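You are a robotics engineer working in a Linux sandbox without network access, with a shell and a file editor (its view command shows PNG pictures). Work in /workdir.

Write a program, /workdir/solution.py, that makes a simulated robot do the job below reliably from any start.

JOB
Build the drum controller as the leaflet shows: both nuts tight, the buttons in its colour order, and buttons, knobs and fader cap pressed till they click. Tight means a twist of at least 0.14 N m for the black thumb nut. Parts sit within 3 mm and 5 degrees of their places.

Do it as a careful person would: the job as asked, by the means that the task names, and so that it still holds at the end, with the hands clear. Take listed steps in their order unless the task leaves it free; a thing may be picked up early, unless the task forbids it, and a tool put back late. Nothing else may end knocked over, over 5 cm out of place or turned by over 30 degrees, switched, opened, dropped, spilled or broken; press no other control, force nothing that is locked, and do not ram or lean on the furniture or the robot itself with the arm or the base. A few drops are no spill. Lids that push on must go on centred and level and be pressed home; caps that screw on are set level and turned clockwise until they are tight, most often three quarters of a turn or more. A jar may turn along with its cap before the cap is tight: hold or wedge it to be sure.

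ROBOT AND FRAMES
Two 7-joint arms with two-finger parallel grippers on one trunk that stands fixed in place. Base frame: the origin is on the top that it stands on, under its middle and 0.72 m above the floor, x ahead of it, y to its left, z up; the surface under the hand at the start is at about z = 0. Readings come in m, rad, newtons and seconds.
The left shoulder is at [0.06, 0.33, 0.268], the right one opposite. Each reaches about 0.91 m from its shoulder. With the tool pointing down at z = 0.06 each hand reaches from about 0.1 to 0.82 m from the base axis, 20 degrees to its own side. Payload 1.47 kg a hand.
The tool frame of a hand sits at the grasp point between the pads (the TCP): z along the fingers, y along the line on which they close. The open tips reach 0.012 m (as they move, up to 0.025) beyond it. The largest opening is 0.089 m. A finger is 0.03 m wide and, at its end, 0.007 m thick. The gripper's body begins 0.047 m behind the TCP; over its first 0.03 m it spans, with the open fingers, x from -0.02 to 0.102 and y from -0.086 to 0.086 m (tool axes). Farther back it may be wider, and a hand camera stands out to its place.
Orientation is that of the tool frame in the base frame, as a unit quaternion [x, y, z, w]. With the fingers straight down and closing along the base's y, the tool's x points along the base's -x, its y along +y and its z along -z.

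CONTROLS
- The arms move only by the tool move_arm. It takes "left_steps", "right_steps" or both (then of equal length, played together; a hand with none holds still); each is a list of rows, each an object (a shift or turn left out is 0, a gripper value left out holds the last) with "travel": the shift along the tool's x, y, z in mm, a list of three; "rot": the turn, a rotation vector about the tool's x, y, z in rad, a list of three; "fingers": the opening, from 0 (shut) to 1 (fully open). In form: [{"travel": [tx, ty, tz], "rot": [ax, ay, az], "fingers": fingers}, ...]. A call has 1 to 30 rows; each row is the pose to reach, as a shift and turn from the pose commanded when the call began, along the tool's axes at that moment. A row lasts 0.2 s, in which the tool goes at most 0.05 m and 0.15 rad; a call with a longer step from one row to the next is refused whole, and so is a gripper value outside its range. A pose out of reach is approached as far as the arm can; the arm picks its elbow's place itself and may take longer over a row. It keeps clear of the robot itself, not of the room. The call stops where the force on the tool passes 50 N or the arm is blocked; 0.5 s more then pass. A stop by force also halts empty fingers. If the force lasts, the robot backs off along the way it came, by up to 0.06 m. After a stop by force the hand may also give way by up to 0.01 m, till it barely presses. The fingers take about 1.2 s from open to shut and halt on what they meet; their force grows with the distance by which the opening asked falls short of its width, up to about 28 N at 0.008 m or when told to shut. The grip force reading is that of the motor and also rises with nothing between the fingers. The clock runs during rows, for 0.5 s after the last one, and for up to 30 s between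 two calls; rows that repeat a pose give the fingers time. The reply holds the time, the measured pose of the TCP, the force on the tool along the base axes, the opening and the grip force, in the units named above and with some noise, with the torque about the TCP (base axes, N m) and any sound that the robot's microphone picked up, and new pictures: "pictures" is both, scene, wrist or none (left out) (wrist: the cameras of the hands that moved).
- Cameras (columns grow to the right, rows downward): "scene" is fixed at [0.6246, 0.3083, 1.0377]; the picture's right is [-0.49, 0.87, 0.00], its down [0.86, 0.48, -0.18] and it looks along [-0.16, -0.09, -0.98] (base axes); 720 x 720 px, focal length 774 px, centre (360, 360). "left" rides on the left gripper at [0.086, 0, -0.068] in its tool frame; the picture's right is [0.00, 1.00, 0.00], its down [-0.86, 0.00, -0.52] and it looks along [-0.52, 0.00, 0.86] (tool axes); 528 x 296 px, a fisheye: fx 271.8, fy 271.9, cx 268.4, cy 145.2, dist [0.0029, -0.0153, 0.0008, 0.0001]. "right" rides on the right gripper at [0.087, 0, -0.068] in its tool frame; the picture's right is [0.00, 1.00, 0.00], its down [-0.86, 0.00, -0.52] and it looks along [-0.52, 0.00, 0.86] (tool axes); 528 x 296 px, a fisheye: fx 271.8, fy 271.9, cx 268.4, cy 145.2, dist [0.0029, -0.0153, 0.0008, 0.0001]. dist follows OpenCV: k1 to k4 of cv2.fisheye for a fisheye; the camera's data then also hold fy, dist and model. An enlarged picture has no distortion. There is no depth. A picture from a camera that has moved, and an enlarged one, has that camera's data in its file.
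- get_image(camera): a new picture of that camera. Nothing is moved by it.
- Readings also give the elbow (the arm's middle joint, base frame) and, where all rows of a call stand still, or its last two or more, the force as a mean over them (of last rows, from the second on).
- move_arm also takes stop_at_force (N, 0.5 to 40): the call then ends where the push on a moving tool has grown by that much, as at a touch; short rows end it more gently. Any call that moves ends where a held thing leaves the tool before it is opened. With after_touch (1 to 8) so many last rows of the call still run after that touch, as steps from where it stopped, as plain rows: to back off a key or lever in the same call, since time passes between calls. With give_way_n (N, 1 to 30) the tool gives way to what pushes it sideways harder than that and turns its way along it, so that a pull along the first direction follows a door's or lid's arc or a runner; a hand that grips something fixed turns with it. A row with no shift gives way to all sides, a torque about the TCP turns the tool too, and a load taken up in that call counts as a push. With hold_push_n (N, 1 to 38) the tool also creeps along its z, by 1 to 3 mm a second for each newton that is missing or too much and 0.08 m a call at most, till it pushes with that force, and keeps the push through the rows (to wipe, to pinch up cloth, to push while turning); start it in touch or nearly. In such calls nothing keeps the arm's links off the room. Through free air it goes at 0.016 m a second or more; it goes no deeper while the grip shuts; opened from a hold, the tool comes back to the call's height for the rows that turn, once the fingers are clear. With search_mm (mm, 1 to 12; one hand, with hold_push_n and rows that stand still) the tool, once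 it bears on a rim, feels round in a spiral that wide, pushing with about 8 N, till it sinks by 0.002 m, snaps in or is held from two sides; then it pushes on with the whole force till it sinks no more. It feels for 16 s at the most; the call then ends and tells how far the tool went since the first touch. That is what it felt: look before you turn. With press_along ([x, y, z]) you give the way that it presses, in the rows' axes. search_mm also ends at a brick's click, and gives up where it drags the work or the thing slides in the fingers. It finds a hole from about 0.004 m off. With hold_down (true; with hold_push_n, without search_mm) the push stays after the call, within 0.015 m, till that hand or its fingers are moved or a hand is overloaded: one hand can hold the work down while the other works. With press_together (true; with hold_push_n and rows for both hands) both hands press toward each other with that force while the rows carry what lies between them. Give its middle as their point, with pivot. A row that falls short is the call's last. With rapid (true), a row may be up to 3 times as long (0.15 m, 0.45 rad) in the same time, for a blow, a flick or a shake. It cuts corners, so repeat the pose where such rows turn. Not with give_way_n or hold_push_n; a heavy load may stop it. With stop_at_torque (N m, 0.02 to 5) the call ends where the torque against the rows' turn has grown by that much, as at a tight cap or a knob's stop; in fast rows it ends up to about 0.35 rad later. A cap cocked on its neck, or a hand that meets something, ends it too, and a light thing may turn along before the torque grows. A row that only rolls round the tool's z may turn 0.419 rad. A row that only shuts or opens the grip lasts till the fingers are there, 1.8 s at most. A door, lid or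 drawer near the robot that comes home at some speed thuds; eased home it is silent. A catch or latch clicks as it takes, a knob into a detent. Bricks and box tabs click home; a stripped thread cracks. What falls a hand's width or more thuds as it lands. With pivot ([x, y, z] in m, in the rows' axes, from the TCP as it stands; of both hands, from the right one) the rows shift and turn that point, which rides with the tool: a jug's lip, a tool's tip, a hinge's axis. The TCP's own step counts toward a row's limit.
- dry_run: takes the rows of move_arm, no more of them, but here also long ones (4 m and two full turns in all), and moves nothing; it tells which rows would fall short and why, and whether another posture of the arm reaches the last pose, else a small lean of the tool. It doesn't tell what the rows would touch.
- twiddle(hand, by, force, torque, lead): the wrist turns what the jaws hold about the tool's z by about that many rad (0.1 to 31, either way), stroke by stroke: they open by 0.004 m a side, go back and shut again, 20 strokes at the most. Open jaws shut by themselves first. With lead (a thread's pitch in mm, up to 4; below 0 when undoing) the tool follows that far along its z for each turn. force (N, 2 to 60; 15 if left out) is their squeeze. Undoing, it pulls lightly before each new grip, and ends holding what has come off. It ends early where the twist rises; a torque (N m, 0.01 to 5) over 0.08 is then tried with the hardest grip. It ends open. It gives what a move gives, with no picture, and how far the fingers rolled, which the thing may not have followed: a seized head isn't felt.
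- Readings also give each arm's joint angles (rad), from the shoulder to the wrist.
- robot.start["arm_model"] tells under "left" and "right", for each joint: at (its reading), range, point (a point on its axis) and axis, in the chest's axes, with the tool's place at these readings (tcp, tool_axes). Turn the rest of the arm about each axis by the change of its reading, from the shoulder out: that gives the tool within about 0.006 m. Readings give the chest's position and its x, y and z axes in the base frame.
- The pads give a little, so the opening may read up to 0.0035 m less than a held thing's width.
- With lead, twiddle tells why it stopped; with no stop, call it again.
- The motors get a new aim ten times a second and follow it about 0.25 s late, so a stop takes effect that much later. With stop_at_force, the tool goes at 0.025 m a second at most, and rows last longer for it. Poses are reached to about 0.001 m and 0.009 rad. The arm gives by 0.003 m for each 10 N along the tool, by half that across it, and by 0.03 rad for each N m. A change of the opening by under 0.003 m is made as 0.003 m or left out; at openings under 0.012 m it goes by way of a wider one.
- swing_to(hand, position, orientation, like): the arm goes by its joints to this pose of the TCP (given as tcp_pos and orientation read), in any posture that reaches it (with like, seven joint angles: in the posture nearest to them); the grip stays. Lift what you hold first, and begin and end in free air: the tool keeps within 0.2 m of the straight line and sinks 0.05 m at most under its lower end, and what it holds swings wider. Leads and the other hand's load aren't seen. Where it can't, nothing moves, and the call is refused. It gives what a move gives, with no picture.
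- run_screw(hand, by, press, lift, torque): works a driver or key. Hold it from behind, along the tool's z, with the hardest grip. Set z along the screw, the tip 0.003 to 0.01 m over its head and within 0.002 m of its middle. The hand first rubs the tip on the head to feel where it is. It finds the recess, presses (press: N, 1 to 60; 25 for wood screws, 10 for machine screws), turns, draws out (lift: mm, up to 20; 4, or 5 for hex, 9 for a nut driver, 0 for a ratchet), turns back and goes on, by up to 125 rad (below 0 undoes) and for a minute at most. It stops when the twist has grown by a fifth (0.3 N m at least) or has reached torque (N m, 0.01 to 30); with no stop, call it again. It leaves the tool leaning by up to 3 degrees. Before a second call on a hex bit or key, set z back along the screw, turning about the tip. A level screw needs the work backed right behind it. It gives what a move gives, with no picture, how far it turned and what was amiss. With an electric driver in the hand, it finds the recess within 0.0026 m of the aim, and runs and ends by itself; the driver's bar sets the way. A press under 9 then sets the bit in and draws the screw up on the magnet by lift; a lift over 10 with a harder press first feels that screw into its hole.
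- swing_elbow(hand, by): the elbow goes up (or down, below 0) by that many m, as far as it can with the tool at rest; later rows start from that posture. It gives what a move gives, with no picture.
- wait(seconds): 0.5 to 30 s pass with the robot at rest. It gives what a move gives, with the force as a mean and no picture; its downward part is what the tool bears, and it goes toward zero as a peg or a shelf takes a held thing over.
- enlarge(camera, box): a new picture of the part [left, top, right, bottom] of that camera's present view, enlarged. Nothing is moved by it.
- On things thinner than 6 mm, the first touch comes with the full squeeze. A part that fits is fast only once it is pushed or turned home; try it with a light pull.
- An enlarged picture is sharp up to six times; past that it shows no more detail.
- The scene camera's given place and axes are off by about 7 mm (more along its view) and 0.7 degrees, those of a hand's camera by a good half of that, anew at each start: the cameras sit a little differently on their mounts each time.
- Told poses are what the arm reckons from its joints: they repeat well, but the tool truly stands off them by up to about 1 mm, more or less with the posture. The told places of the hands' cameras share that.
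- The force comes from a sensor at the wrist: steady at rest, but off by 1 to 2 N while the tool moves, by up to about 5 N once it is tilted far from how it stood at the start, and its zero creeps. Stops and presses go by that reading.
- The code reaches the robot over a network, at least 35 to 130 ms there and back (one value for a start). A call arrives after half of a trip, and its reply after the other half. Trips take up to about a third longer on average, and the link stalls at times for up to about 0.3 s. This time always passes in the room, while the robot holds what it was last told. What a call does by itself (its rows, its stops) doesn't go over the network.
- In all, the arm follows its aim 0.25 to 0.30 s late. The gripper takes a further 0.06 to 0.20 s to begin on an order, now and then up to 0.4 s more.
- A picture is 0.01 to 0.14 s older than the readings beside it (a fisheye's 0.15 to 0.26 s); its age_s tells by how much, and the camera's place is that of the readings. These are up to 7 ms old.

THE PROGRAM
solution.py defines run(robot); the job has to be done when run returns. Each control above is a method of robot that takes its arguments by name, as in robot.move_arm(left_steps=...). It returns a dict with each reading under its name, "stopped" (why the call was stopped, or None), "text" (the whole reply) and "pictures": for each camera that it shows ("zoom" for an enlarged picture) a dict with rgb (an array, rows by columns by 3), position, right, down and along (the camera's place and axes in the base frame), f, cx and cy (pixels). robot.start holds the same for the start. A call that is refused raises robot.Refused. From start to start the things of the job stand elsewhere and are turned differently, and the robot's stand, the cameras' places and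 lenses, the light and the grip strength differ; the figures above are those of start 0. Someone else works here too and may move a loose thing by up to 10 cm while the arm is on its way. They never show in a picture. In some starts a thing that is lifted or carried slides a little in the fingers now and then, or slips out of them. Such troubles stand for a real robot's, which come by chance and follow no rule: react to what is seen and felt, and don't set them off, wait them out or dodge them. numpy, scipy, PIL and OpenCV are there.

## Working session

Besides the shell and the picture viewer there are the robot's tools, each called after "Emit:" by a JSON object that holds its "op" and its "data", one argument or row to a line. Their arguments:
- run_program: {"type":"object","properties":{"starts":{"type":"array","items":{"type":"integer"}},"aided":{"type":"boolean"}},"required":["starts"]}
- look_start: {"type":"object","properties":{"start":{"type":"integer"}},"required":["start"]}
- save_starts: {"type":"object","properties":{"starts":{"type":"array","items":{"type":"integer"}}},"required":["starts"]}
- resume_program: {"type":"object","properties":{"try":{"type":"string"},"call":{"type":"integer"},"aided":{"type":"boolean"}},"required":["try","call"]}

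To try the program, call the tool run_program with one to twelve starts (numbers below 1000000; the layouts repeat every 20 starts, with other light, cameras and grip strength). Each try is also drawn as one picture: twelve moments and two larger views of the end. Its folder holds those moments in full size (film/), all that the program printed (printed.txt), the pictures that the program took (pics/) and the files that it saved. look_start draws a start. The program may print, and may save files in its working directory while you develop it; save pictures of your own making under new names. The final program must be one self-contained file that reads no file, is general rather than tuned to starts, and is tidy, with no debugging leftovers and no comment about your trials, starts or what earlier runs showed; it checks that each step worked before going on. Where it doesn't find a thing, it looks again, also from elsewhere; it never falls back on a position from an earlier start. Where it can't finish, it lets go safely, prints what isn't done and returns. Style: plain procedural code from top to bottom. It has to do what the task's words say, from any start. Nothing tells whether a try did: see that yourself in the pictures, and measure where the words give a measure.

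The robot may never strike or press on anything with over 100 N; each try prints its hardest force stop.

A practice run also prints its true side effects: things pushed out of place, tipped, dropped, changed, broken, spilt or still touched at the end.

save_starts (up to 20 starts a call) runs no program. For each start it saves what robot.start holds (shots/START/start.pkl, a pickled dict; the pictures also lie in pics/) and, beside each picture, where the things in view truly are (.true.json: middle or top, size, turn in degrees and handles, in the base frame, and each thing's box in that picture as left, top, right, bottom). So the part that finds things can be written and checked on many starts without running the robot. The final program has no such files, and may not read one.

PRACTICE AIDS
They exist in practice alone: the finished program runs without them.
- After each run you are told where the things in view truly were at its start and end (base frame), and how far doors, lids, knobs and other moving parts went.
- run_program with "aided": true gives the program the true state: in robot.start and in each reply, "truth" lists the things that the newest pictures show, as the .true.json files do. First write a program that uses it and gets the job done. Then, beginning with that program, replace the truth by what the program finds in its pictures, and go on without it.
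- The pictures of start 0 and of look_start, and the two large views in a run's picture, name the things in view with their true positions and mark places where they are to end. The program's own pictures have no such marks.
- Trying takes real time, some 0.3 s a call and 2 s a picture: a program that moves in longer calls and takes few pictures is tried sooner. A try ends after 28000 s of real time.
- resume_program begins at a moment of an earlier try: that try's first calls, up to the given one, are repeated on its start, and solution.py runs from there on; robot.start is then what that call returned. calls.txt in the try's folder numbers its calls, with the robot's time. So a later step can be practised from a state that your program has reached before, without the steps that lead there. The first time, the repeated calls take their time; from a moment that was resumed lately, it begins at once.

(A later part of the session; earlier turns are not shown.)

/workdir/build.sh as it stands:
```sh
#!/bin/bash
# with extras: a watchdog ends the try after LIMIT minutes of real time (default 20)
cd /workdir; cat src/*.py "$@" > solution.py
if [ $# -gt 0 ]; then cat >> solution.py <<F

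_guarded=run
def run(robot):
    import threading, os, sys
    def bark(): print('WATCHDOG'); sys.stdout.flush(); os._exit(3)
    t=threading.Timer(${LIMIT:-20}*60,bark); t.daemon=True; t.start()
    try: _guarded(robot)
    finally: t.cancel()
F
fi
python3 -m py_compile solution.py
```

Emit:
{"op": "run_program", "data": {
  "starts": [79,92,111,122,93],
  "aided": true
}}

```text
start 79: the program ran to its end; ended at 183 s after 137 calls; force stops 0; side effects: none; picture: runs/033_start79/film.png
truly, at the start (base frame, m): controller case middle [0.497, 0.154, 0.035], turned 175.0 degrees; face plate middle [0.758, 0.13, 0.038], turned 175.0 degrees; black thumb nut middle [0.474, 0.341, 0.009], turned 168.0 degrees; black thumb nut middle [0.298, 0.362, 0.007], turned -45.0 degrees; red drum button middle [0.245, 0.262, 0.024], turned 46.0 degrees; red drum button middle [0.603, 0.276, 0.024], turned -123.0 degrees; yellow drum button middle [0.325, 0.213, 0.024], turned 27.0 degrees; white drum button middle [0.542, 0.28, 0.024], turned -5.0 degrees; blue drum button middle [0.677, 0.341, 0.014], turned 170.0 degrees; green drum button middle [0.314, 0.139, 0.024], turned 45.0 degrees; green drum button middle [0.821, 0.317, 0.014], turned -7.0 degrees; white drum button middle [0.396, 0.295, 0.024], turned -42.0 degrees; orange encoder knob middle [0.365, 0.366, 0.01], turned 161.0 degrees; orange encoder knob middle [0.215, 0.206, 0.018], turned -160.0 degrees; fader cap middle [0.347, 0.079, 0.017], turned -60.0 degrees; leaflet middle [0.461, -0.157, 0.133], turned 179.0 degrees
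truly, at the end (base frame, m): controller case middle [0.497, 0.154, 0.035], turned 175.0 degrees; face plate middle [0.496, 0.153, 0.06], turned 175.0 degrees; black thumb nut middle [0.474, 0.341, 0.009], turned 168.0 degrees; black thumb nut middle [0.298, 0.362, 0.007], turned -45.0 degrees; red drum button middle [0.245, 0.262, 0.024], turned 46.0 degrees; red drum button middle [0.603, 0.276, 0.024], turned -123.0 degrees; yellow drum button middle [0.325, 0.213, 0.024], turned 27.0 degrees; white drum button middle [0.542, 0.28, 0.024], turned -5.0 degrees; blue drum button middle [0.677, 0.341, 0.014], turned 170.0 degrees; green drum button middle [0.314, 0.139, 0.024], turned 45.0 degrees; green drum button middle [0.821, 0.317, 0.014], turned -7.0 degrees; white drum button middle [0.396, 0.295, 0.024], turned -42.0 degrees; orange encoder knob middle [0.365, 0.366, 0.01], turned 161.0 degrees; orange encoder knob middle [0.215, 0.206, 0.018], turned -160.0 degrees; fader cap middle [0.347, 0.079, 0.017], turned -60.0 degrees; blue work board middle [0.544, 0.174, 0.012], turned 175.0 degrees
True

start 92: the program ran to its end; ended at 128 s after 88 calls; force stops 0; side effects: none; picture: runs/033_start92/film.png
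truly, at the start (base frame, m): controller case middle [0.489, 0.21, 0.035], turned -175.0 degrees; face plate middle [0.75, 0.231, 0.038], turned -175.0 degrees; black thumb nut middle [0.203, 0.319, 0.016], turned 10.0 degrees; black thumb nut middle [0.2, 0.209, 0.016], turned -139.0 degrees; red drum button middle [0.544, 0.418, 0.014], turned -13.0 degrees; red drum button middle [0.723, 0.43, 0.014], turned -130.0 degrees; yellow drum button middle [0.214, 0.14, 0.024], turned 68.0 degrees; white drum button middle [0.588, 0.351, 0.024], turned -175.0 degrees; blue drum button middle [0.29, 0.267, 0.024], turned -96.0 degrees; green drum button middle [0.241, 0.359, 0.024], turned -91.0 degrees; green drum button middle [0.353, 0.361, 0.024], turned -63.0 degrees; white drum button middle [0.29, 0.362, 0.024], turned 29.0 degrees; orange encoder knob middle [0.218, 0.263, 0.018], turned -54.0 degrees; orange encoder knob middle [0.342, 0.158, 0.018], turned -139.0 degrees; fader cap middle [0.299, 0.139, 0.017], turned -175.0 degrees; leaflet middle [0.537, -0.065, 0.133], turned 175.0 degrees
truly, at the end (base frame, m): controller case middle [0.489, 0.21, 0.035], turned -175.0 degrees; face plate middle [0.489, 0.209, 0.06], turned -175.0 degrees; black thumb nut middle [0.203, 0.319, 0.016], turned 10.0 degrees; black thumb nut middle [0.2, 0.209, 0.016], turned -139.0 degrees; red drum button middle [0.544, 0.418, 0.014], turned -13.0 degrees; red drum button middle [0.723, 0.43, 0.014], turned -130.0 degrees; yellow drum button middle [0.214, 0.14, 0.024], turned 68.0 degrees; white drum button middle [0.588, 0.351, 0.024], turned -175.0 degrees; blue drum button middle [0.29, 0.267, 0.024], turned -96.0 degrees; green drum button middle [0.241, 0.359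, 0.024], turned -91.0 degrees; green drum button middle [0.353, 0.361, 0.024], turned -63.0 degrees; white drum button middle [0.29, 0.362, 0.024], turned 29.0 degrees; orange encoder knob middle [0.218, 0.263, 0.018], turned -54.0 degrees; orange encoder knob middle [0.342, 0.158, 0.018], turned -139.0 degrees; fader cap middle [0.299, 0.139, 0.017], turned -175.0 degrees; blue work board middle [0.531, 0.238, 0.012], turned -175.0 degrees
True

start 111: the program ran to its end; ended at 131 s after 89 calls; force stops 0; side effects: none; picture: runs/033_start111/film.png
truly, at the start (base frame, m): controller case middle [0.509, 0.138, 0.035], turned -98.0 degrees; face plate middle [0.771, 0.16, 0.038], turned 178.0 degrees; black thumb nut middle [0.559, 0.287, 0.016], turned -20.0 degrees; black thumb nut middle [0.281, 0.281, 0.016], turned -152.0 degrees; red drum button middle [0.393, 0.259, 0.024], turned -7.0 degrees; red drum button middle [0.782, 0.361, 0.014], turned -13.0 degrees; yellow drum button middle [0.234, 0.312, 0.024], turned -118.0 degrees; white drum button middle [0.487, 0.373, 0.014], turned 11.0 degrees; blue drum button middle [0.637, 0.324, 0.024], turned 112.0 degrees; green drum button middle [0.24, 0.197, 0.024], turned -24.0 degrees; green drum button middle [0.365, 0.165, 0.024], turned 87.0 degrees; white drum button middle [0.379, 0.317, 0.024], turned 25.0 degrees; orange encoder knob middle [0.237, 0.258, 0.018], turned 27.0 degrees; orange encoder knob middle [0.163, 0.195, 0.009], turned -146.0 degrees; fader cap middle [0.384, 0.038, 0.011], turned -2.0 degrees; leaflet middle [0.515, -0.154, 0.133], turned 166.0 degrees
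truly, at the end (base frame, m): controller case middle [0.509, 0.138, 0.035], turned -98.0 degrees; face plate middle [0.509, 0.137, 0.06], turned -98.0 degrees; black thumb nut middle [0.559, 0.287, 0.016], turned -20.0 degrees; black thumb nut middle [0.281, 0.281, 0.016], turned -152.0 degrees; red drum button middle [0.393, 0.259, 0.024], turned -7.0 degrees; red drum button middle [0.782, 0.361, 0.014], turned -13.0 degrees; yellow drum button middle [0.234, 0.312, 0.024], turned -118.0 degrees; white drum button middle [0.487, 0.373, 0.014], turned 11.0 degrees; blue drum button middle [0.637, 0.324, 0.024], turned 112.0 degrees; green drum button middle [0.24, 0.197, 0.024], turned -24.0 degrees; green drum button middle [0.365, 0.165, 0.024], turned 87.0 degrees; white drum button middle [0.379, 0.317, 0.024], turned 25.0 degrees; orange encoder knob middle [0.237, 0.258, 0.018], turned 27.0 degrees; orange encoder knob middle [0.163, 0.195, 0.009], turned -146.0 degrees; fader cap middle [0.384, 0.038, 0.011], turned -2.0 degrees; blue work board middle [0.555, 0.193, 0.012], turned 178.0 degrees
True

start 122: the program ran to its end; ended at 147 s after 101 calls; force stops 0; side effects: none; picture: runs/033_start122/film.png
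truly, at the start (base frame, m): controller case middle [0.492, 0.131, 0.035], turned -104.0 degrees; face plate middle [0.713, 0.113, 0.038], turned 171.0 degrees; black thumb nut middle [0.149, 0.245, 0.011], turned 81.0 degrees; black thumb nut middle [0.254, 0.153, 0.016], turned -6.0 degrees; red drum button middle [0.264, 0.234, 0.024], turned 117.0 degrees; red drum button middle [0.752, 0.255, 0.024], turned 134.0 degrees; yellow drum button middle [0.322, 0.304, 0.024], turned 19.0 degrees; white drum button middle [0.387, 0.22, 0.024], turned -45.0 degrees; blue drum button middle [0.651, 0.273, 0.024], turned 62.0 degrees; green drum button middle [0.22, 0.3, 0.024], turned -129.0 degrees; green drum button middle [0.517, 0.34, 0.014], turned -176.0 degrees; white drum button middle [0.467, 0.289, 0.024], turned 171.0 degrees; orange encoder knob middle [0.35, 0.162, 0.018], turned -79.0 degrees; orange encoder knob middle [0.263, 0.355, 0.018], turned -179.0 degrees; fader cap middle [0.346, 0.072, 0.017], turned -139.0 degrees; blue work board middle [0.503, 0.173, 0.012], turned 171.0 degrees
truly, at the end (base frame, m): controller case middle [0.492, 0.131, 0.035], turned -104.0 degrees; face plate middle [0.492, 0.13, 0.06], turned -104.0 degrees; black thumb nut middle [0.149, 0.245, 0.011], turned 81.0 degrees; black thumb nut middle [0.254, 0.153, 0.016], turned -6.0 degrees; red drum button middle [0.264, 0.234, 0.024], turned 117.0 degrees; red drum button middle [0.752, 0.255, 0.024], turned 134.0 degrees; yellow drum button middle [0.322, 0.304, 0.024], turned 19.0 degrees; white drum button middle [0.387, 0.22, 0.024], turned -45.0 degrees; blue drum button middle [0.651, 0.272, 0.024], turned 62.0 degrees; green drum button middle [0.22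, 0.3, 0.024], turned -129.0 degrees; green drum button middle [0.517, 0.34, 0.014], turned -176.0 degrees; white drum button middle [0.467, 0.289, 0.024], turned 171.0 degrees; orange encoder knob middle [0.35, 0.162, 0.018], turned -79.0 degrees; orange encoder knob middle [0.263, 0.355, 0.018], turned -179.0 degrees; fader cap middle [0.346, 0.072, 0.017], turned -139.0 degrees; blue work board middle [0.503, 0.173, 0.012], turned 171.0 degrees
True

start 93: the program ran to its end; ended at 140 s after 99 calls; force stops 0; side effects: none; picture: runs/033_start93/film.png
truly, at the start (base frame, m): controller case middle [0.551, 0.135, 0.035], turned 169.0 degrees; face plate middle [0.808, 0.087, 0.038], turned 169.0 degrees; black thumb nut middle [0.309, 0.298, 0.016], turned 143.0 degrees; black thumb nut middle [0.417, 0.239, 0.016], turned 152.0 degrees; red drum button middle [0.27, 0.224, 0.024], turned -132.0 degrees; red drum button middle [0.838, 0.211, 0.024], turned 118.0 degrees; yellow drum button middle [0.552, 0.266, 0.024], turned 109.0 degrees; white drum button middle [0.685, 0.266, 0.024], turned -112.0 degrees; blue drum button middle [0.901, 0.194, 0.024], turned -85.0 degrees; green drum button middle [0.264, 0.144, 0.024], turned -172.0 degrees; green drum button middle [0.61, 0.282, 0.024], turned 124.0 degrees; white drum button middle [0.347, 0.193, 0.024], turned 154.0 degrees; orange encoder knob middle [0.459, 0.286, 0.018], turned -150.0 degrees; orange encoder knob middle [0.307, 0.337, 0.018], turned -7.0 degrees; fader cap middle [0.402, 0.009, 0.008], turned 60.0 degrees; leaflet middle [0.429, -0.171, 0.133], turned 172.0 degrees
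truly, at the end (base frame, m): controller case middle [0.551, 0.135, 0.035], turned 169.0 degrees; face plate middle [0.551, 0.135, 0.06], turned 169.0 degrees; black thumb nut middle [0.309, 0.298, 0.016], turned 143.0 degrees; black thumb nut middle [0.417, 0.239, 0.016], turned 152.0 degrees; red drum button middle [0.27, 0.224, 0.024], turned -132.0 degrees; red drum button middle [0.838, 0.211, 0.024], turned 118.0 degrees; yellow drum button middle [0.552, 0.266, 0.024], turned 109.0 degrees; white drum button middle [0.685, 0.266, 0.024], turned -112.0 degrees; blue drum button middle [0.901, 0.194, 0.024], turned -85.0 degrees; green drum button middle [0.264, 0.144, 0.024], turned -172.0 degrees; green drum button middle [0.61, 0.282, 0.024], turned 124.0 degrees; white drum button middle [0.347, 0.193, 0.024], turned 154.0 degrees; orange encoder knob middle [0.459, 0.286, 0.018], turned -150.0 degrees; orange encoder knob middle [0.307, 0.337, 0.018], turned -7.0 degrees; fader cap middle [0.402, 0.009, 0.008], turned 60.0 degrees; blue work board middle [0.6, 0.152, 0.012], turned 169.0 degrees
True
```

```bash
cd /workdir && ./build.sh && cmp solution.py solution_032.py && python3 lint.py; grep -n -i "truth\|open(\|debug\|trial\|pickle\|import \|print(" solution.py
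```

```text
unused: set()
command undefined {'refusal'}
persist undefined {'trouble'}
lines 2363 long 0
7:from collections import Counter
8:from contextlib import suppress
9:from functools import partial
10:from types import SimpleNamespace
12:import cv2
13:import numpy as np
14:from scipy import ndimage
15:from scipy.optimize import least_squares
16:from scipy.spatial.transform import Rotation
2334:            print(f"Mishap: {trouble}.")
2361:        print("Not done: " + "; ".join(step[0] for step in steps) + ".")
2363:        print("The drum controller is built.")
```

Emit:
{"op": "run_program", "data": {
  "starts": [1001,2003,3005,4006,5007,6013,7014,8015,9004,10012,11018,12016]
}}

```text
start 1001: the program ran to its end; ended at 1397 s after 739 calls; force stops 0; side effects: none; picture: runs/034_start1001/film.png
truly, at the start (base frame, m): controller case middle [0.465, 0.163, 0.035], turned 179.0 degrees; face plate middle [0.727, 0.161, 0.038], turned 179.0 degrees; black thumb nut middle [0.235, 0.294, 0.016], turned 99.0 degrees; black thumb nut middle [0.244, 0.178, 0.016], turned -133.0 degrees; red drum button middle [0.396, 0.297, 0.024], turned 179.0 degrees; red drum button middle [0.738, 0.272, 0.024], turned 113.0 degrees; yellow drum button middle [0.181, 0.329, 0.024], turned -144.0 degrees; white drum button middle [0.531, 0.367, 0.014], turned -173.0 degrees; blue drum button middle [0.585, 0.273, 0.024], turned 66.0 degrees; green drum button middle [0.111, 0.169, 0.015], turned 58.0 degrees; green drum button middle [0.519, 0.284, 0.024], turned 74.0 degrees; white drum button middle [0.756, 0.327, 0.024], turned 163.0 degrees; orange encoder knob middle [0.188, 0.251, 0.018], turned -104.0 degrees; orange encoder knob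 middle [0.445, 0.303, 0.018], turned 1.0 degrees; fader cap middle [0.334, 0.027, 0.011], turned -34.0 degrees; leaflet middle [0.586, -0.125, 0.133], turned -178.0 degrees
truly, at the end (base frame, m): controller case middle [0.465, 0.163, 0.035], turned 179.0 degrees; face plate middle [0.465, 0.164, 0.06], turned 180.0 degrees; black thumb nut middle [0.365, 0.116, 0.055], turned 58.0 degrees; black thumb nut middle [0.563, 0.114, 0.055], turned -114.0 degrees; red drum button middle [0.529, 0.207, 0.045], turned 92.0 degrees; red drum button middle [0.487, 0.208, 0.045], turned 81.0 degrees; yellow drum button middle [0.445, 0.208, 0.045], turned -152.0 degrees; white drum button middle [0.402, 0.166, 0.045], turned 42.0 degrees; blue drum button middle [0.528, 0.165, 0.045], turned -33.0 degrees; green drum button middle [0.444, 0.166, 0.045], turned 106.0 degrees; green drum button middle [0.486, 0.166, 0.045], turned -8.0 degrees; white drum button middle [0.403, 0.208, 0.045], turned 151.0 degrees; orange encoder knob middle [0.482, 0.115, 0.059], turned -47.0 degrees; orange encoder knob middle [0.524, 0.115, 0.059], turned 40.0 degrees; fader cap middle [0.422, 0.116, 0.057], turned -1.0 degrees; blue work board middle [0.51, 0.188, 0.012], turned 179.0 degrees
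Mishap: the arm was stopped on its way (stopped (left hand): the held thing left the tool; the commanded pose is now the measured one).
The drum controller is built.

start 2003: the program ran to its end; ended at 1238 s after 624 calls; force stops 0; side effects: none; picture: runs/034_start2003/film.png
truly, at the start (base frame, m): controller case middle [0.513, 0.127, 0.035], turned 174.0 degrees; face plate middle [0.773, 0.098, 0.038], turned 174.0 degrees; black thumb nut middle [0.335, 0.265, 0.016], turned -47.0 degrees; black thumb nut middle [0.193, 0.22, 0.007], turned 104.0 degrees; red drum button middle [0.479, 0.254, 0.024], turned 0.0 degrees; red drum button middle [0.864, 0.199, 0.024], turned -162.0 degrees; yellow drum button middle [0.217, 0.129, 0.024], turned 165.0 degrees; white drum button middle [0.752, 0.244, 0.024], turned 68.0 degrees; blue drum button middle [0.577, 0.254, 0.024], turned 174.0 degrees; green drum button middle [0.273, 0.183, 0.024], turned -173.0 degrees; green drum button middle [0.68, 0.256, 0.024], turned -10.0 degrees; white drum button middle [0.23, 0.276, 0.024], turned 55.0 degrees; orange encoder knob middle [0.374, 0.182, 0.018], turned -156.0 degrees; orange encoder knob middle [0.27, 0.321, 0.018], turned 110.0 degrees; fader cap middle [0.442, 0.03, 0.017], turned 47.0 degrees; leaflet middle [0.481, -0.151, 0.133], turned -179.0 degrees
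truly, at the end (base frame, m): controller case middle [0.513, 0.128, 0.035], turned 174.0 degrees; face plate middle [0.513, 0.128, 0.06], turned 174.0 degrees; black thumb nut middle [0.606, 0.069, 0.055], turned -27.0 degrees; black thumb nut middle [0.409, 0.091, 0.055], turned 71.0 degrees; red drum button middle [0.581, 0.165, 0.045], turned -84.0 degrees; red drum button middle [0.539, 0.169, 0.045], turned 0.0 degrees; yellow drum button middle [0.497, 0.174, 0.045], turned 131.0 degrees; white drum button middle [0.455, 0.179, 0.045], turned 62.0 degrees; blue drum button middle [0.576, 0.123, 0.045], turned 91.0 degrees; green drum button middle [0.492, 0.132, 0.045], turned -153.0 degrees; green drum button middle [0.534, 0.128, 0.045], turned -103.0 degrees; white drum button middle [0.451, 0.137, 0.045], turned 83.0 degrees; orange encoder knob middle [0.567, 0.073, 0.059], turned -103.0 degrees; orange encoder knob middle [0.525, 0.078, 0.059], turned 164.0 degrees; fader cap middle [0.466, 0.085, 0.057], turned -6.0 degrees; blue work board middle [0.561, 0.147, 0.012], turned 174.0 degrees
The drum controller is built.

start 3005: the program ran to its end; ended at 1413 s after 725 calls; force stops 0; side effects: none; picture: runs/034_start3005/film.png
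truly, at the start (base frame, m): controller case middle [0.492, 0.161, 0.035], turned 177.0 degrees; face plate middle [0.753, 0.15, 0.038], turned 177.0 degrees; black thumb nut middle [0.287, 0.268, 0.016], turned 119.0 degrees; black thumb nut middle [0.229, 0.169, 0.016], turned 35.0 degrees; red drum button middle [0.309, 0.15, 0.024], turned -59.0 degrees; red drum button middle [0.77, 0.257, 0.024], turned -94.0 degrees; yellow drum button middle [0.211, 0.245, 0.024], turned 76.0 degrees; white drum button middle [0.558, 0.279, 0.024], turned 180.0 degrees; blue drum button middle [0.438, 0.363, 0.014], turned 108.0 degrees; green drum button middle [0.217, 0.293, 0.024], turned -174.0 degrees; green drum button middle [0.618, 0.36, 0.014], turned 167.0 degrees; white drum button middle [0.664, 0.352, 0.014], turned -168.0 degrees; orange encoder knob middle [0.327, 0.228, 0.018], turned 165.0 degrees; orange encoder knob middle [0.403, 0.354, 0.01], turned 1.0 degrees; fader cap middle [0.427, 0.053, 0.017], turned -105.0 degrees; leaflet middle [0.492, -0.129, 0.133], turned 163.0 degrees
truly, at the end (base frame, m): controller case middle [0.492, 0.162, 0.035], turned 178.0 degrees; face plate middle [0.491, 0.162, 0.06], turned 178.0 degrees; black thumb nut middle [0.589, 0.11, 0.055], turned 120.0 degrees; black thumb nut middle [0.391, 0.117, 0.055], turned -36.0 degrees; red drum button middle [0.514, 0.205, 0.045], turned -105.0 degrees; red drum button middle [0.556, 0.203, 0.045], turned 176.0 degrees; yellow drum button middle [0.472, 0.207, 0.045], turned 84.0 degrees; white drum button middle [0.428, 0.167, 0.045], turned 176.0 degrees; blue drum button middle [0.554, 0.161, 0.045], turned 111.0 degrees; green drum button middle [0.47, 0.165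, 0.045], turned 178.0 degrees; green drum button middle [0.512, 0.163, 0.045], turned -161.0 degrees; white drum button middle [0.43, 0.209, 0.045], turned 32.0 degrees; orange encoder knob middle [0.55, 0.111, 0.059], turned -150.0 degrees; orange encoder knob middle [0.508, 0.113, 0.059], turned -95.0 degrees; fader cap middle [0.448, 0.115, 0.057], turned -2.0 degrees; blue work board middle [0.538, 0.184, 0.012], turned 177.0 degrees
The drum controller is built.

start 4006: the program ran to its end; ended at 1300 s after 673 calls; force stops 0; side effects: none; picture: runs/034_start4006/film.png
truly, at the start (base frame, m): controller case middle [0.469, 0.222, 0.035], turned -175.0 degrees; face plate middle [0.73, 0.245, 0.038], turned -175.0 degrees; black thumb nut middle [0.207, 0.195, 0.016], turned 27.0 degrees; black thumb nut middle [0.177, 0.33, 0.016], turned -146.0 degrees; red drum button middle [0.381, 0.406, 0.014], turned -165.0 degrees; red drum button middle [0.671, 0.357, 0.024], turned -170.0 degrees; yellow drum button middle [0.298, 0.215, 0.024], turned 99.0 degrees; white drum button middle [0.589, 0.338, 0.024], turned 82.0 degrees; blue drum button middle [0.707, 0.41, 0.024], turned -78.0 degrees; green drum button middle [0.181, 0.271, 0.024], turned -155.0 degrees; green drum button middle [0.741, 0.355, 0.024], turned -139.0 degrees; white drum button middle [0.532, 0.424, 0.014], turned -26.0 degrees; orange encoder knob middle [0.226, 0.299, 0.018], turned -33.0 degrees; orange encoder knob middle [0.24, 0.262, 0.018], turned -98.0 degrees; fader cap middle [0.401, 0.104, 0.017], turned -132.0 degrees; leaflet middle [0.518, -0.048, 0.133], turned -167.0 degrees
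truly, at the end (base frame, m): controller case middle [0.469, 0.222, 0.035], turned -175.0 degrees; face plate middle [0.469, 0.222, 0.06], turned -175.0 degrees; black thumb nut middle [0.572, 0.182, 0.055], turned 83.0 degrees; black thumb nut middle [0.374, 0.166, 0.055], turned -138.0 degrees; red drum button middle [0.486, 0.267, 0.045], turned -37.0 degrees; red drum button middle [0.528, 0.271, 0.045], turned 106.0 degrees; yellow drum button middle [0.444, 0.264, 0.045], turned 124.0 degrees; white drum button middle [0.406, 0.219, 0.045], turned 74.0 degrees; blue drum button middle [0.532, 0.229, 0.045], turned -173.0 degrees; green drum button middle [0.448, 0.222, 0.045], turned -113.0 degrees; green drum button middle [0.49, 0.226, 0.045], turned 139.0 degrees; white drum button middle [0.403, 0.261, 0.045], turned 97.0 degrees; orange encoder knob middle [0.491, 0.176, 0.059], turned 2.0 degrees; orange encoder knob middle [0.533, 0.179, 0.059], turned -26.0 degrees; fader cap middle [0.431, 0.171, 0.057], turned -175.0 degrees; blue work board middle [0.512, 0.251, 0.012], turned -175.0 degrees
The drum controller is built.

start 5007: the program ran to its end; ended at 1347 s after 717 calls; force stops 0; side effects: none; picture: runs/034_start5007/film.png
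truly, at the start (base frame, m): controller case middle [0.489, 0.215, 0.035], turned -175.0 degrees; face plate middle [0.75, 0.237, 0.038], turned -175.0 degrees; black thumb nut middle [0.314, 0.255, 0.016], turned -175.0 degrees; black thumb nut middle [0.155, 0.229, 0.007], turned -150.0 degrees; red drum button middle [0.318, 0.206, 0.024], turned -127.0 degrees; red drum button middle [0.753, 0.405, 0.024], turned 107.0 degrees; yellow drum button middle [0.251, 0.354, 0.024], turned 54.0 degrees; white drum button middle [0.468, 0.384, 0.024], turned 156.0 degrees; blue drum button middle [0.292, 0.296, 0.024], turned 94.0 degrees; green drum button middle [0.409, 0.409, 0.014], turned 12.0 degrees; green drum button middle [0.77, 0.349, 0.024], turned -128.0 degrees; white drum button middle [0.644, 0.368, 0.024], turned 145.0 degrees; orange encoder knob middle [0.512, 0.407, 0.009], turned 97.0 degrees; orange encoder knob middle [0.238, 0.17, 0.018], turned -25.0 degrees; fader cap middle [0.354, 0.097, 0.017], turned -113.0 degrees; leaflet middle [0.616, -0.057, 0.133], turned -170.0 degrees
truly, at the end (base frame, m): controller case middle [0.489, 0.215, 0.035], turned -175.0 degrees; face plate middle [0.489, 0.215, 0.06], turned -175.0 degrees; black thumb nut middle [0.592, 0.176, 0.055], turned -165.0 degrees; black thumb nut middle [0.395, 0.158, 0.055], turned 172.0 degrees; red drum button middle [0.548, 0.264, 0.045], turned 170.0 degrees; red drum button middle [0.506, 0.26, 0.045], turned 37.0 degrees; yellow drum button middle [0.464, 0.257, 0.045], turned -9.0 degrees; white drum button middle [0.426, 0.211, 0.045], turned 143.0 degrees; blue drum button middle [0.552, 0.222, 0.045], turned 5.0 degrees; green drum button middle [0.51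, 0.218, 0.045], turned 120.0 degrees; green drum button middle [0.468, 0.215, 0.045], turned -127.0 degrees; white drum button middle [0.422, 0.253, 0.045], turned 134.0 degrees; orange encoder knob middle [0.553, 0.172, 0.059], turned -145.0 degrees; orange encoder knob middle [0.511, 0.168, 0.059], turned 60.0 degrees; fader cap middle [0.451, 0.163, 0.057], turned 5.0 degrees; blue work board middle [0.532, 0.243, 0.012], turned -175.0 degrees
Mishap: the button is no longer where it was.
The drum controller is built.

start 6013: the program ran to its end; ended at 1532 s after 788 calls; force stops 0; side effects: none; picture: runs/034_start6013/film.png
truly, at the start (base frame, m): controller case middle [0.551, 0.135, 0.035], turned 169.0 degrees; face plate middle [0.808, 0.087, 0.038], turned 169.0 degrees; black thumb nut middle [0.309, 0.298, 0.016], turned 143.0 degrees; black thumb nut middle [0.417, 0.239, 0.016], turned 152.0 degrees; red drum button middle [0.27, 0.224, 0.024], turned -132.0 degrees; red drum button middle [0.838, 0.211, 0.024], turned 118.0 degrees; yellow drum button middle [0.552, 0.266, 0.024], turned 109.0 degrees; white drum button middle [0.685, 0.266, 0.024], turned -112.0 degrees; blue drum button middle [0.901, 0.194, 0.024], turned -85.0 degrees; green drum button middle [0.264, 0.144, 0.024], turned -172.0 degrees; green drum button middle [0.61, 0.282, 0.024], turned 124.0 degrees; white drum button middle [0.347, 0.193, 0.024], turned 154.0 degrees; orange encoder knob middle [0.459, 0.286, 0.018], turned -150.0 degrees; orange encoder knob middle [0.307, 0.337, 0.018], turned -7.0 degrees; fader cap middle [0.402, 0.009, 0.008], turned 60.0 degrees; leaflet middle [0.429, -0.171, 0.133], turned 172.0 degrees
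truly, at the end (base frame, m): controller case middle [0.551, 0.135, 0.035], turned 169.0 degrees; face plate middle [0.551, 0.136, 0.06], turned 169.0 degrees; black thumb nut middle [0.445, 0.107, 0.055], turned 103.0 degrees; black thumb nut middle [0.639, 0.07, 0.055], turned 175.0 degrees; red drum button middle [0.58, 0.175, 0.045], turned 161.0 degrees; red drum button middle [0.621, 0.167, 0.045], turned 29.0 degrees; yellow drum button middle [0.539, 0.183, 0.045], turned 95.0 degrees; white drum button middle [0.497, 0.191, 0.045], turned -130.0 degrees; blue drum button middle [0.613, 0.126, 0.045], turned -178.0 degrees; green drum button middle [0.531, 0.141, 0.045], turned -150.0 degrees; green drum button middle [0.572, 0.134, 0.045], turned 43.0 degrees; white drum button middle [0.49, 0.149, 0.045], turned 156.0 degrees; orange encoder knob middle [0.601, 0.077, 0.059], turned -122.0 degrees; orange encoder knob middle [0.56, 0.085, 0.059], turned 40.0 degrees; fader cap middle [0.501, 0.096, 0.057], turned -11.0 degrees; blue work board middle [0.6, 0.151, 0.012], turned 169.0 degrees
Mishap: the button is no longer where it was.
Mishap: the arm was stopped on its way (stopped (left hand): the held thing left the tool; the commanded pose is now the measured one).
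The drum controller is built.

start 7014: the program ran to its end; ended at 1347 s after 684 calls; force stops 0; side effects: none; picture: runs/034_start7014/film.png
truly, at the start (base frame, m): controller case middle [0.496, 0.168, 0.035], turned 177.0 degrees; face plate middle [0.757, 0.153, 0.038], turned 177.0 degrees; black thumb nut middle [0.372, 0.288, 0.016], turned -40.0 degrees; black thumb nut middle [0.201, 0.255, 0.016], turned -147.0 degrees; red drum button middle [0.672, 0.286, 0.024], turned 117.0 degrees; red drum button middle [0.583, 0.292, 0.024], turned -93.0 degrees; yellow drum button middle [0.512, 0.281, 0.024], turned -90.0 degrees; white drum button middle [0.808, 0.288, 0.024], turned -101.0 degrees; blue drum button middle [0.271, 0.342, 0.024], turned 67.0 degrees; green drum button middle [0.375, 0.367, 0.014], turned 5.0 degrees; green drum button middle [0.522, 0.363, 0.014], turned 10.0 degrees; white drum button middle [0.261, 0.246, 0.024], turned -17.0 degrees; orange encoder knob middle [0.354, 0.186, 0.018], turned -112.0 degrees; orange encoder knob middle [0.139, 0.16, 0.009], turned -74.0 degrees; fader cap middle [0.279, 0.14, 0.017], turned -113.0 degrees; leaflet middle [0.602, -0.12, 0.133], turned -173.0 degrees
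truly, at the end (base frame, m): controller case middle [0.496, 0.169, 0.035], turned 176.0 degrees; face plate middle [0.496, 0.168, 0.06], turned 176.0 degrees; black thumb nut middle [0.591, 0.114, 0.055], turned -21.0 degrees; black thumb nut middle [0.394, 0.128, 0.055], turned -164.0 degrees; red drum button middle [0.52, 0.211, 0.045], turned 39.0 degrees; red drum button middle [0.562, 0.208, 0.045], turned 174.0 degrees; yellow drum button middle [0.479, 0.214, 0.045], turned -101.0 degrees; white drum button middle [0.437, 0.217, 0.045], turned -108.0 degrees; blue drum button middle [0.559, 0.166, 0.045], turned -20.0 degrees; green drum button middle [0.476, 0.172, 0.045], turned 177.0 degrees; green drum button middle [0.517, 0.169, 0.045], turned 153.0 degrees; white drum button middle [0.434, 0.175, 0.045], turned -26.0 degrees; orange encoder knob middle [0.552, 0.117, 0.059], turned -60.0 degrees; orange encoder knob middle [0.51, 0.12, 0.059], turned -21.0 degrees; fader cap middle [0.451, 0.124, 0.057], turned -4.0 degrees; blue work board middle [0.543, 0.19, 0.012], turned 177.0 degrees
The drum controller is built.

start 8015: the program ran to its end; ended at 1345 s after 672 calls; force stops 0; side effects: none; picture: runs/034_start8015/film.png
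truly, at the start (base frame, m): controller case middle [0.51, 0.153, 0.035], turned 176.0 degrees; face plate middle [0.771, 0.133, 0.038], turned 176.0 degrees; black thumb nut middle [0.317, 0.131, 0.016], turned -172.0 degrees; black thumb nut middle [0.217, 0.258, 0.016], turned 86.0 degrees; red drum button middle [0.407, 0.297, 0.024], turned 59.0 degrees; red drum button middle [0.742, 0.242, 0.024], turned -65.0 degrees; yellow drum button middle [0.469, 0.311, 0.024], turned -92.0 degrees; white drum button middle [0.628, 0.345, 0.014], turned 141.0 degrees; blue drum button middle [0.273, 0.223, 0.024], turned 178.0 degrees; green drum button middle [0.283, 0.315, 0.024], turned -85.0 degrees; green drum button middle [0.76, 0.328, 0.014], turned -172.0 degrees; white drum button middle [0.531, 0.274, 0.024], turned -116.0 degrees; orange encoder knob middle [0.362, 0.18, 0.018], turned -169.0 degrees; orange encoder knob middle [0.229, 0.218, 0.018], turned 83.0 degrees; fader cap middle [0.245, 0.123, 0.017], turned 149.0 degrees; leaflet middle [0.425, -0.137, 0.133], turned 169.0 degrees
truly, at the end (base frame, m): controller case middle [0.51, 0.153, 0.035], turned 175.0 degrees; face plate middle [0.511, 0.152, 0.06], turned 175.0 degrees; black thumb nut middle [0.605, 0.097, 0.055], turned -128.0 degrees; black thumb nut middle [0.407, 0.113, 0.055], turned 74.0 degrees; red drum button middle [0.535, 0.195, 0.045], turned -25.0 degrees; red drum button middle [0.577, 0.191, 0.045], turned -151.0 degrees; yellow drum button middle [0.493, 0.198, 0.045], turned -100.0 degrees; white drum button middle [0.451, 0.201, 0.045], turned -93.0 degrees; blue drum button middle [0.573, 0.149, 0.045], turned 116.0 degrees; green drum button middle [0.49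, 0.156, 0.045], turned -85.0 degrees; green drum button middle [0.532, 0.153, 0.045], turned -32.0 degrees; white drum button middle [0.448, 0.16, 0.045], turned -126.0 degrees; orange encoder knob middle [0.566, 0.101, 0.059], turned -105.0 degrees; orange encoder knob middle [0.524, 0.104, 0.059], turned 129.0 degrees; fader cap middle [0.464, 0.109, 0.057], turned 176.0 degrees; blue work board middle [0.557, 0.174, 0.012], turned 176.0 degrees
The drum controller is built.

start 9004: the program ran to its end; ended at 1579 s after 849 calls; force stops 0; side effects: none; picture: runs/034_start9004/film.png
truly, at the start (base frame, m): controller case middle [0.447, 0.228, 0.035], turned -179.0 degrees; face plate middle [0.709, 0.234, 0.038], turned -179.0 degrees; black thumb nut middle [0.168, 0.351, 0.016], turned 179.0 degrees; black thumb nut middle [0.245, 0.387, 0.016], turned 121.0 degrees; red drum button middle [0.63, 0.35, 0.024], turned 0.0 degrees; red drum button middle [0.599, 0.424, 0.014], turned 3.0 degrees; yellow drum button middle [0.321, 0.357, 0.024], turned 97.0 degrees; white drum button middle [0.518, 0.339, 0.024], turned -143.0 degrees; blue drum button middle [0.313, 0.419, 0.014], turned -143.0 degrees; green drum button middle [0.403, 0.431, 0.014], turned 142.0 degrees; green drum button middle [0.676, 0.432, 0.014], turned -170.0 degrees; white drum button middle [0.237, 0.242, 0.024], turned 5.0 degrees; orange encoder knob middle [0.214, 0.329, 0.018], turned -87.0 degrees; orange encoder knob middle [0.174, 0.19, 0.018], turned 66.0 degrees; fader cap middle [0.318, 0.123, 0.017], turned 43.0 degrees; leaflet middle [0.544, -0.064, 0.133], turned -177.0 degrees
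truly, at the end (base frame, m): controller case middle [0.447, 0.229, 0.035], turned -179.0 degrees; face plate middle [0.447, 0.23, 0.06], turned -179.0 degrees; black thumb nut middle [0.349, 0.18, 0.055], turned -174.0 degrees; black thumb nut middle [0.547, 0.182, 0.055], turned 112.0 degrees; red drum button middle [0.51, 0.274, 0.045], turned -91.0 degrees; red drum button middle [0.468, 0.274, 0.045], turned 109.0 degrees; yellow drum button middle [0.426, 0.273, 0.045], turned 85.0 degrees; white drum button middle [0.384, 0.273, 0.045], turned -100.0 degrees; blue drum button middle [0.51, 0.232, 0.045], turned 11.0 degrees; green drum button middle [0.468, 0.232, 0.045], turned -169.0 degrees; green drum button middle [0.426, 0.231, 0.045], turned -2.0 degrees; white drum button middle [0.384, 0.231, 0.045], turned 30.0 degrees; orange encoder knob middle [0.508, 0.182, 0.059], turned -83.0 degrees; orange encoder knob middle [0.466, 0.181, 0.059], turned 166.0 degrees; fader cap middle [0.406, 0.18, 0.057], turned 1.0 degrees; blue work board middle [0.492, 0.254, 0.012], turned -179.0 degrees
The drum controller is built.

start 10012: the program ran to its end; ended at 1366 s after 708 calls; force stops 0; side effects: none; picture: runs/034_start10012/film.png
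truly, at the start (base frame, m): controller case middle [0.489, 0.209, 0.035], turned -175.0 degrees; face plate middle [0.75, 0.23, 0.038], turned -175.0 degrees; black thumb nut middle [0.203, 0.319, 0.016], turned 10.0 degrees; black thumb nut middle [0.2, 0.208, 0.016], turned -139.0 degrees; red drum button middle [0.544, 0.418, 0.014], turned -13.0 degrees; red drum button middle [0.724, 0.43, 0.014], turned -130.0 degrees; yellow drum button middle [0.214, 0.14, 0.024], turned 68.0 degrees; white drum button middle [0.588, 0.351, 0.024], turned -175.0 degrees; blue drum button middle [0.291, 0.267, 0.024], turned -96.0 degrees; green drum button middle [0.241, 0.359, 0.024], turned -91.0 degrees; green drum button middle [0.353, 0.361, 0.024], turned -63.0 degrees; white drum button middle [0.29, 0.362, 0.024], turned 29.0 degrees; orange encoder knob middle [0.219, 0.263, 0.018], turned -54.0 degrees; orange encoder knob middle [0.342, 0.158, 0.018], turned -139.0 degrees; fader cap middle [0.299, 0.139, 0.017], turned -175.0 degrees; leaflet middle [0.537, -0.065, 0.133], turned 175.0 degrees
truly, at the end (base frame, m): controller case middle [0.488, 0.21, 0.035], turned -176.0 degrees; face plate middle [0.489, 0.21, 0.06], turned -176.0 degrees; black thumb nut middle [0.393, 0.155, 0.055], turned -14.0 degrees; black thumb nut middle [0.59, 0.169, 0.055], turned -148.0 degrees; red drum button middle [0.548, 0.258, 0.045], turned 34.0 degrees; red drum button middle [0.506, 0.255, 0.045], turned -3.0 degrees; yellow drum button middle [0.464, 0.252, 0.045], turned 104.0 degrees; white drum button middle [0.423, 0.249, 0.045], turned 176.0 degrees; blue drum button middle [0.551, 0.217, 0.045], turned -158.0 degrees; green drum button middle [0.468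, 0.21, 0.045], turned -50.0 degrees; green drum button middle [0.509, 0.214, 0.045], turned -142.0 degrees; white drum button middle [0.426, 0.207, 0.045], turned 25.0 degrees; orange encoder knob middle [0.509, 0.163, 0.059], turned -25.0 degrees; orange encoder knob middle [0.551, 0.166, 0.059], turned -93.0 degrees; fader cap middle [0.45, 0.159, 0.057], turned -176.0 degrees; blue work board middle [0.532, 0.238, 0.012], turned -175.0 degrees
The drum controller is built.

start 11018: the program ran to its end; ended at 1306 s after 660 calls; force stops 0; side effects: none; picture: runs/034_start11018/film.png
truly, at the start (base frame, m): controller case middle [0.492, 0.111, 0.035], turned 174.0 degrees; face plate middle [0.752, 0.083, 0.038], turned 174.0 degrees; black thumb nut middle [0.25, 0.177, 0.016], turned 59.0 degrees; black thumb nut middle [0.198, 0.116, 0.016], turned -131.0 degrees; red drum button middle [0.238, 0.288, 0.024], turned 103.0 degrees; red drum button middle [0.72, 0.199, 0.024], turned -161.0 degrees; yellow drum button middle [0.318, 0.3, 0.024], turned -104.0 degrees; white drum button middle [0.293, 0.228, 0.024], turned -17.0 degrees; blue drum button middle [0.652, 0.294, 0.014], turned -42.0 degrees; green drum button middle [0.345, 0.224, 0.024], turned 69.0 degrees; green drum button middle [0.41, 0.318, 0.015], turned 133.0 degrees; white drum button middle [0.489, 0.22, 0.024], turned -53.0 degrees; orange encoder knob middle [0.549, 0.299, 0.009], turned -39.0 degrees; orange encoder knob middle [0.18, 0.19, 0.01], turned -90.0 degrees; fader cap middle [0.373, 0.006, 0.017], turned 54.0 degrees; leaflet middle [0.41, -0.179, 0.133], turned 166.0 degrees
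truly, at the end (base frame, m): controller case middle [0.492, 0.111, 0.035], turned 174.0 degrees; face plate middle [0.492, 0.111, 0.06], turned 174.0 degrees; black thumb nut middle [0.585, 0.052, 0.055], turned 95.0 degrees; black thumb nut middle [0.388, 0.074, 0.055], turned -107.0 degrees; red drum button middle [0.518, 0.152, 0.045], turned 40.0 degrees; red drum button middle [0.559, 0.148, 0.045], turned 110.0 degrees; yellow drum button middle [0.476, 0.157, 0.045], turned -175.0 degrees; white drum button middle [0.434, 0.161, 0.045], turned -9.0 degrees; blue drum button middle [0.555, 0.106, 0.045], turned 3.0 degrees; green drum button middle [0.513, 0.111, 0.045], turned 0.0 degrees; green drum button middle [0.471, 0.115, 0.045], turned 122.0 degrees; white drum button middle [0.43, 0.12, 0.045], turned -56.0 degrees; orange encoder knob middle [0.546, 0.057, 0.059], turned -86.0 degrees; orange encoder knob middle [0.505, 0.061, 0.059], turned 70.0 degrees; fader cap middle [0.445, 0.068, 0.057], turned 175.0 degrees; blue work board middle [0.539, 0.131, 0.012], turned 174.0 degrees
The drum controller is built.

start 12016: the simulator could not run this start; take another
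```

```bash
cd /workdir && cmp solution.py solution_032.py && echo same && python -m py_compile solution.py && echo compiles && wc -l solution.py && grep -nE "open\(|pickle|truth|imwrite|\.save\(" solution.py; ls runs | tail -15; for d in runs/034_*; do echo "== $d"; cat $d/printed.txt | tail -12; done
```

```text
same
compiles
2363 solution.py
033_start122
033_start79
033_start92
033_start93
034_start1001
034_start10012
034_start11018
034_start2003
034_start3005
034_start4006
034_start5007
034_start6013
034_start7014
034_start8015
034_start9004
== runs/034_start1001
Mishap: the arm was stopped on its way (stopped (left hand): the held thing left the tool; the commanded pose is now the measured one).
The drum controller is built.
== runs/034_start10012
The drum controller is built.
== runs/034_start11018
The drum controller is built.
== runs/034_start2003
The drum controller is built.
== runs/034_start3005
The drum controller is built.
== runs/034_start4006
The drum controller is built.
== runs/034_start5007
Mishap: the button is no longer where it was.
The drum controller is built.
== runs/034_start6013
Mishap: the button is no longer where it was.
Mishap: the arm was stopped on its way (stopped (left hand): the held thing left the tool; the commanded pose is now the measured one).
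The drum controller is built.
== runs/034_start7014
The drum controller is built.
== runs/034_start8015
The drum controller is built.
== runs/034_start9004
The drum controller is built.
```

View /workdir/runs/034_start6013/film.png

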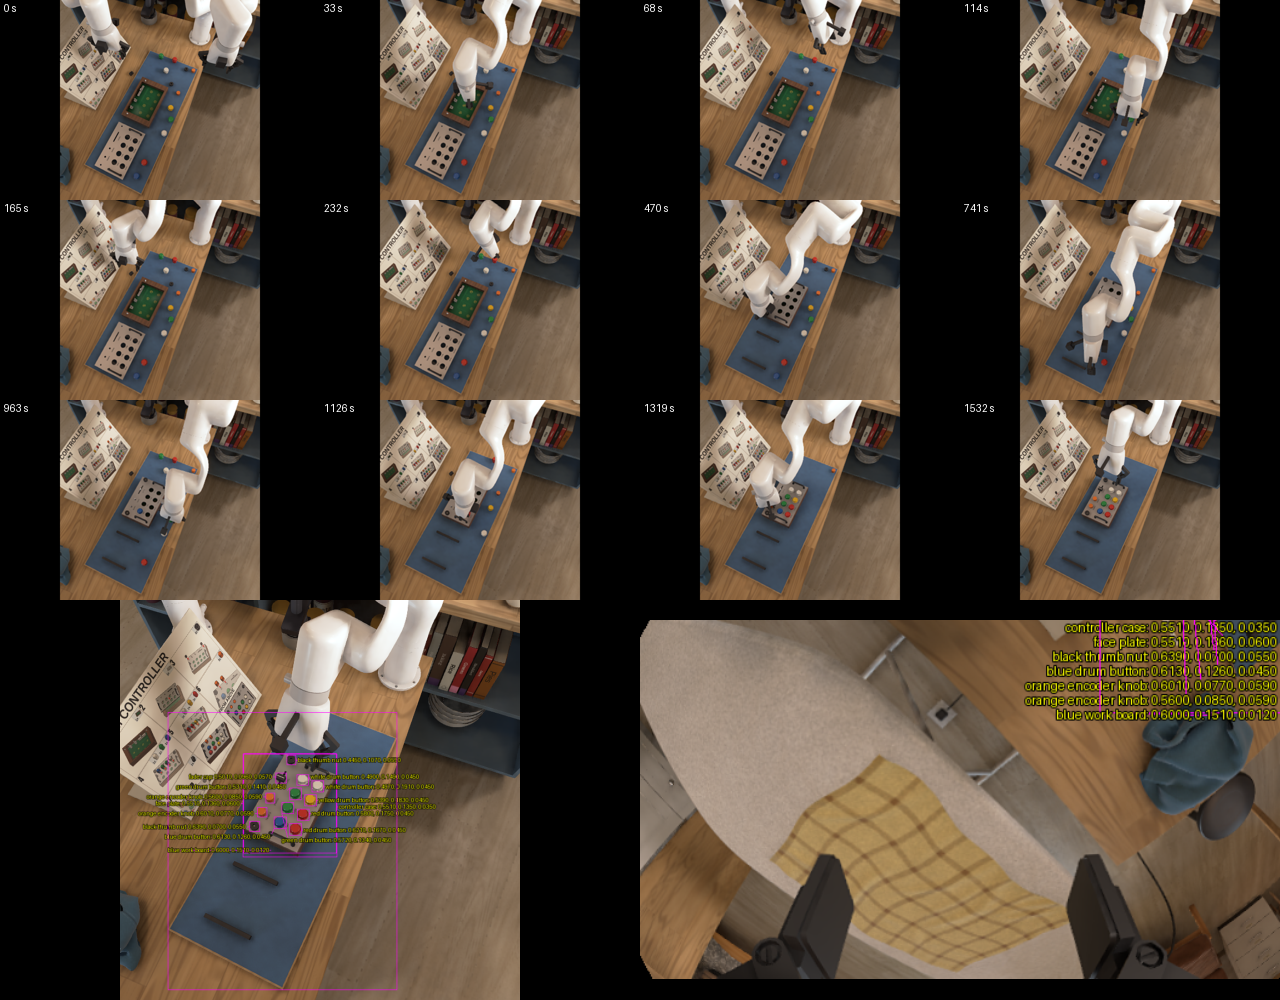

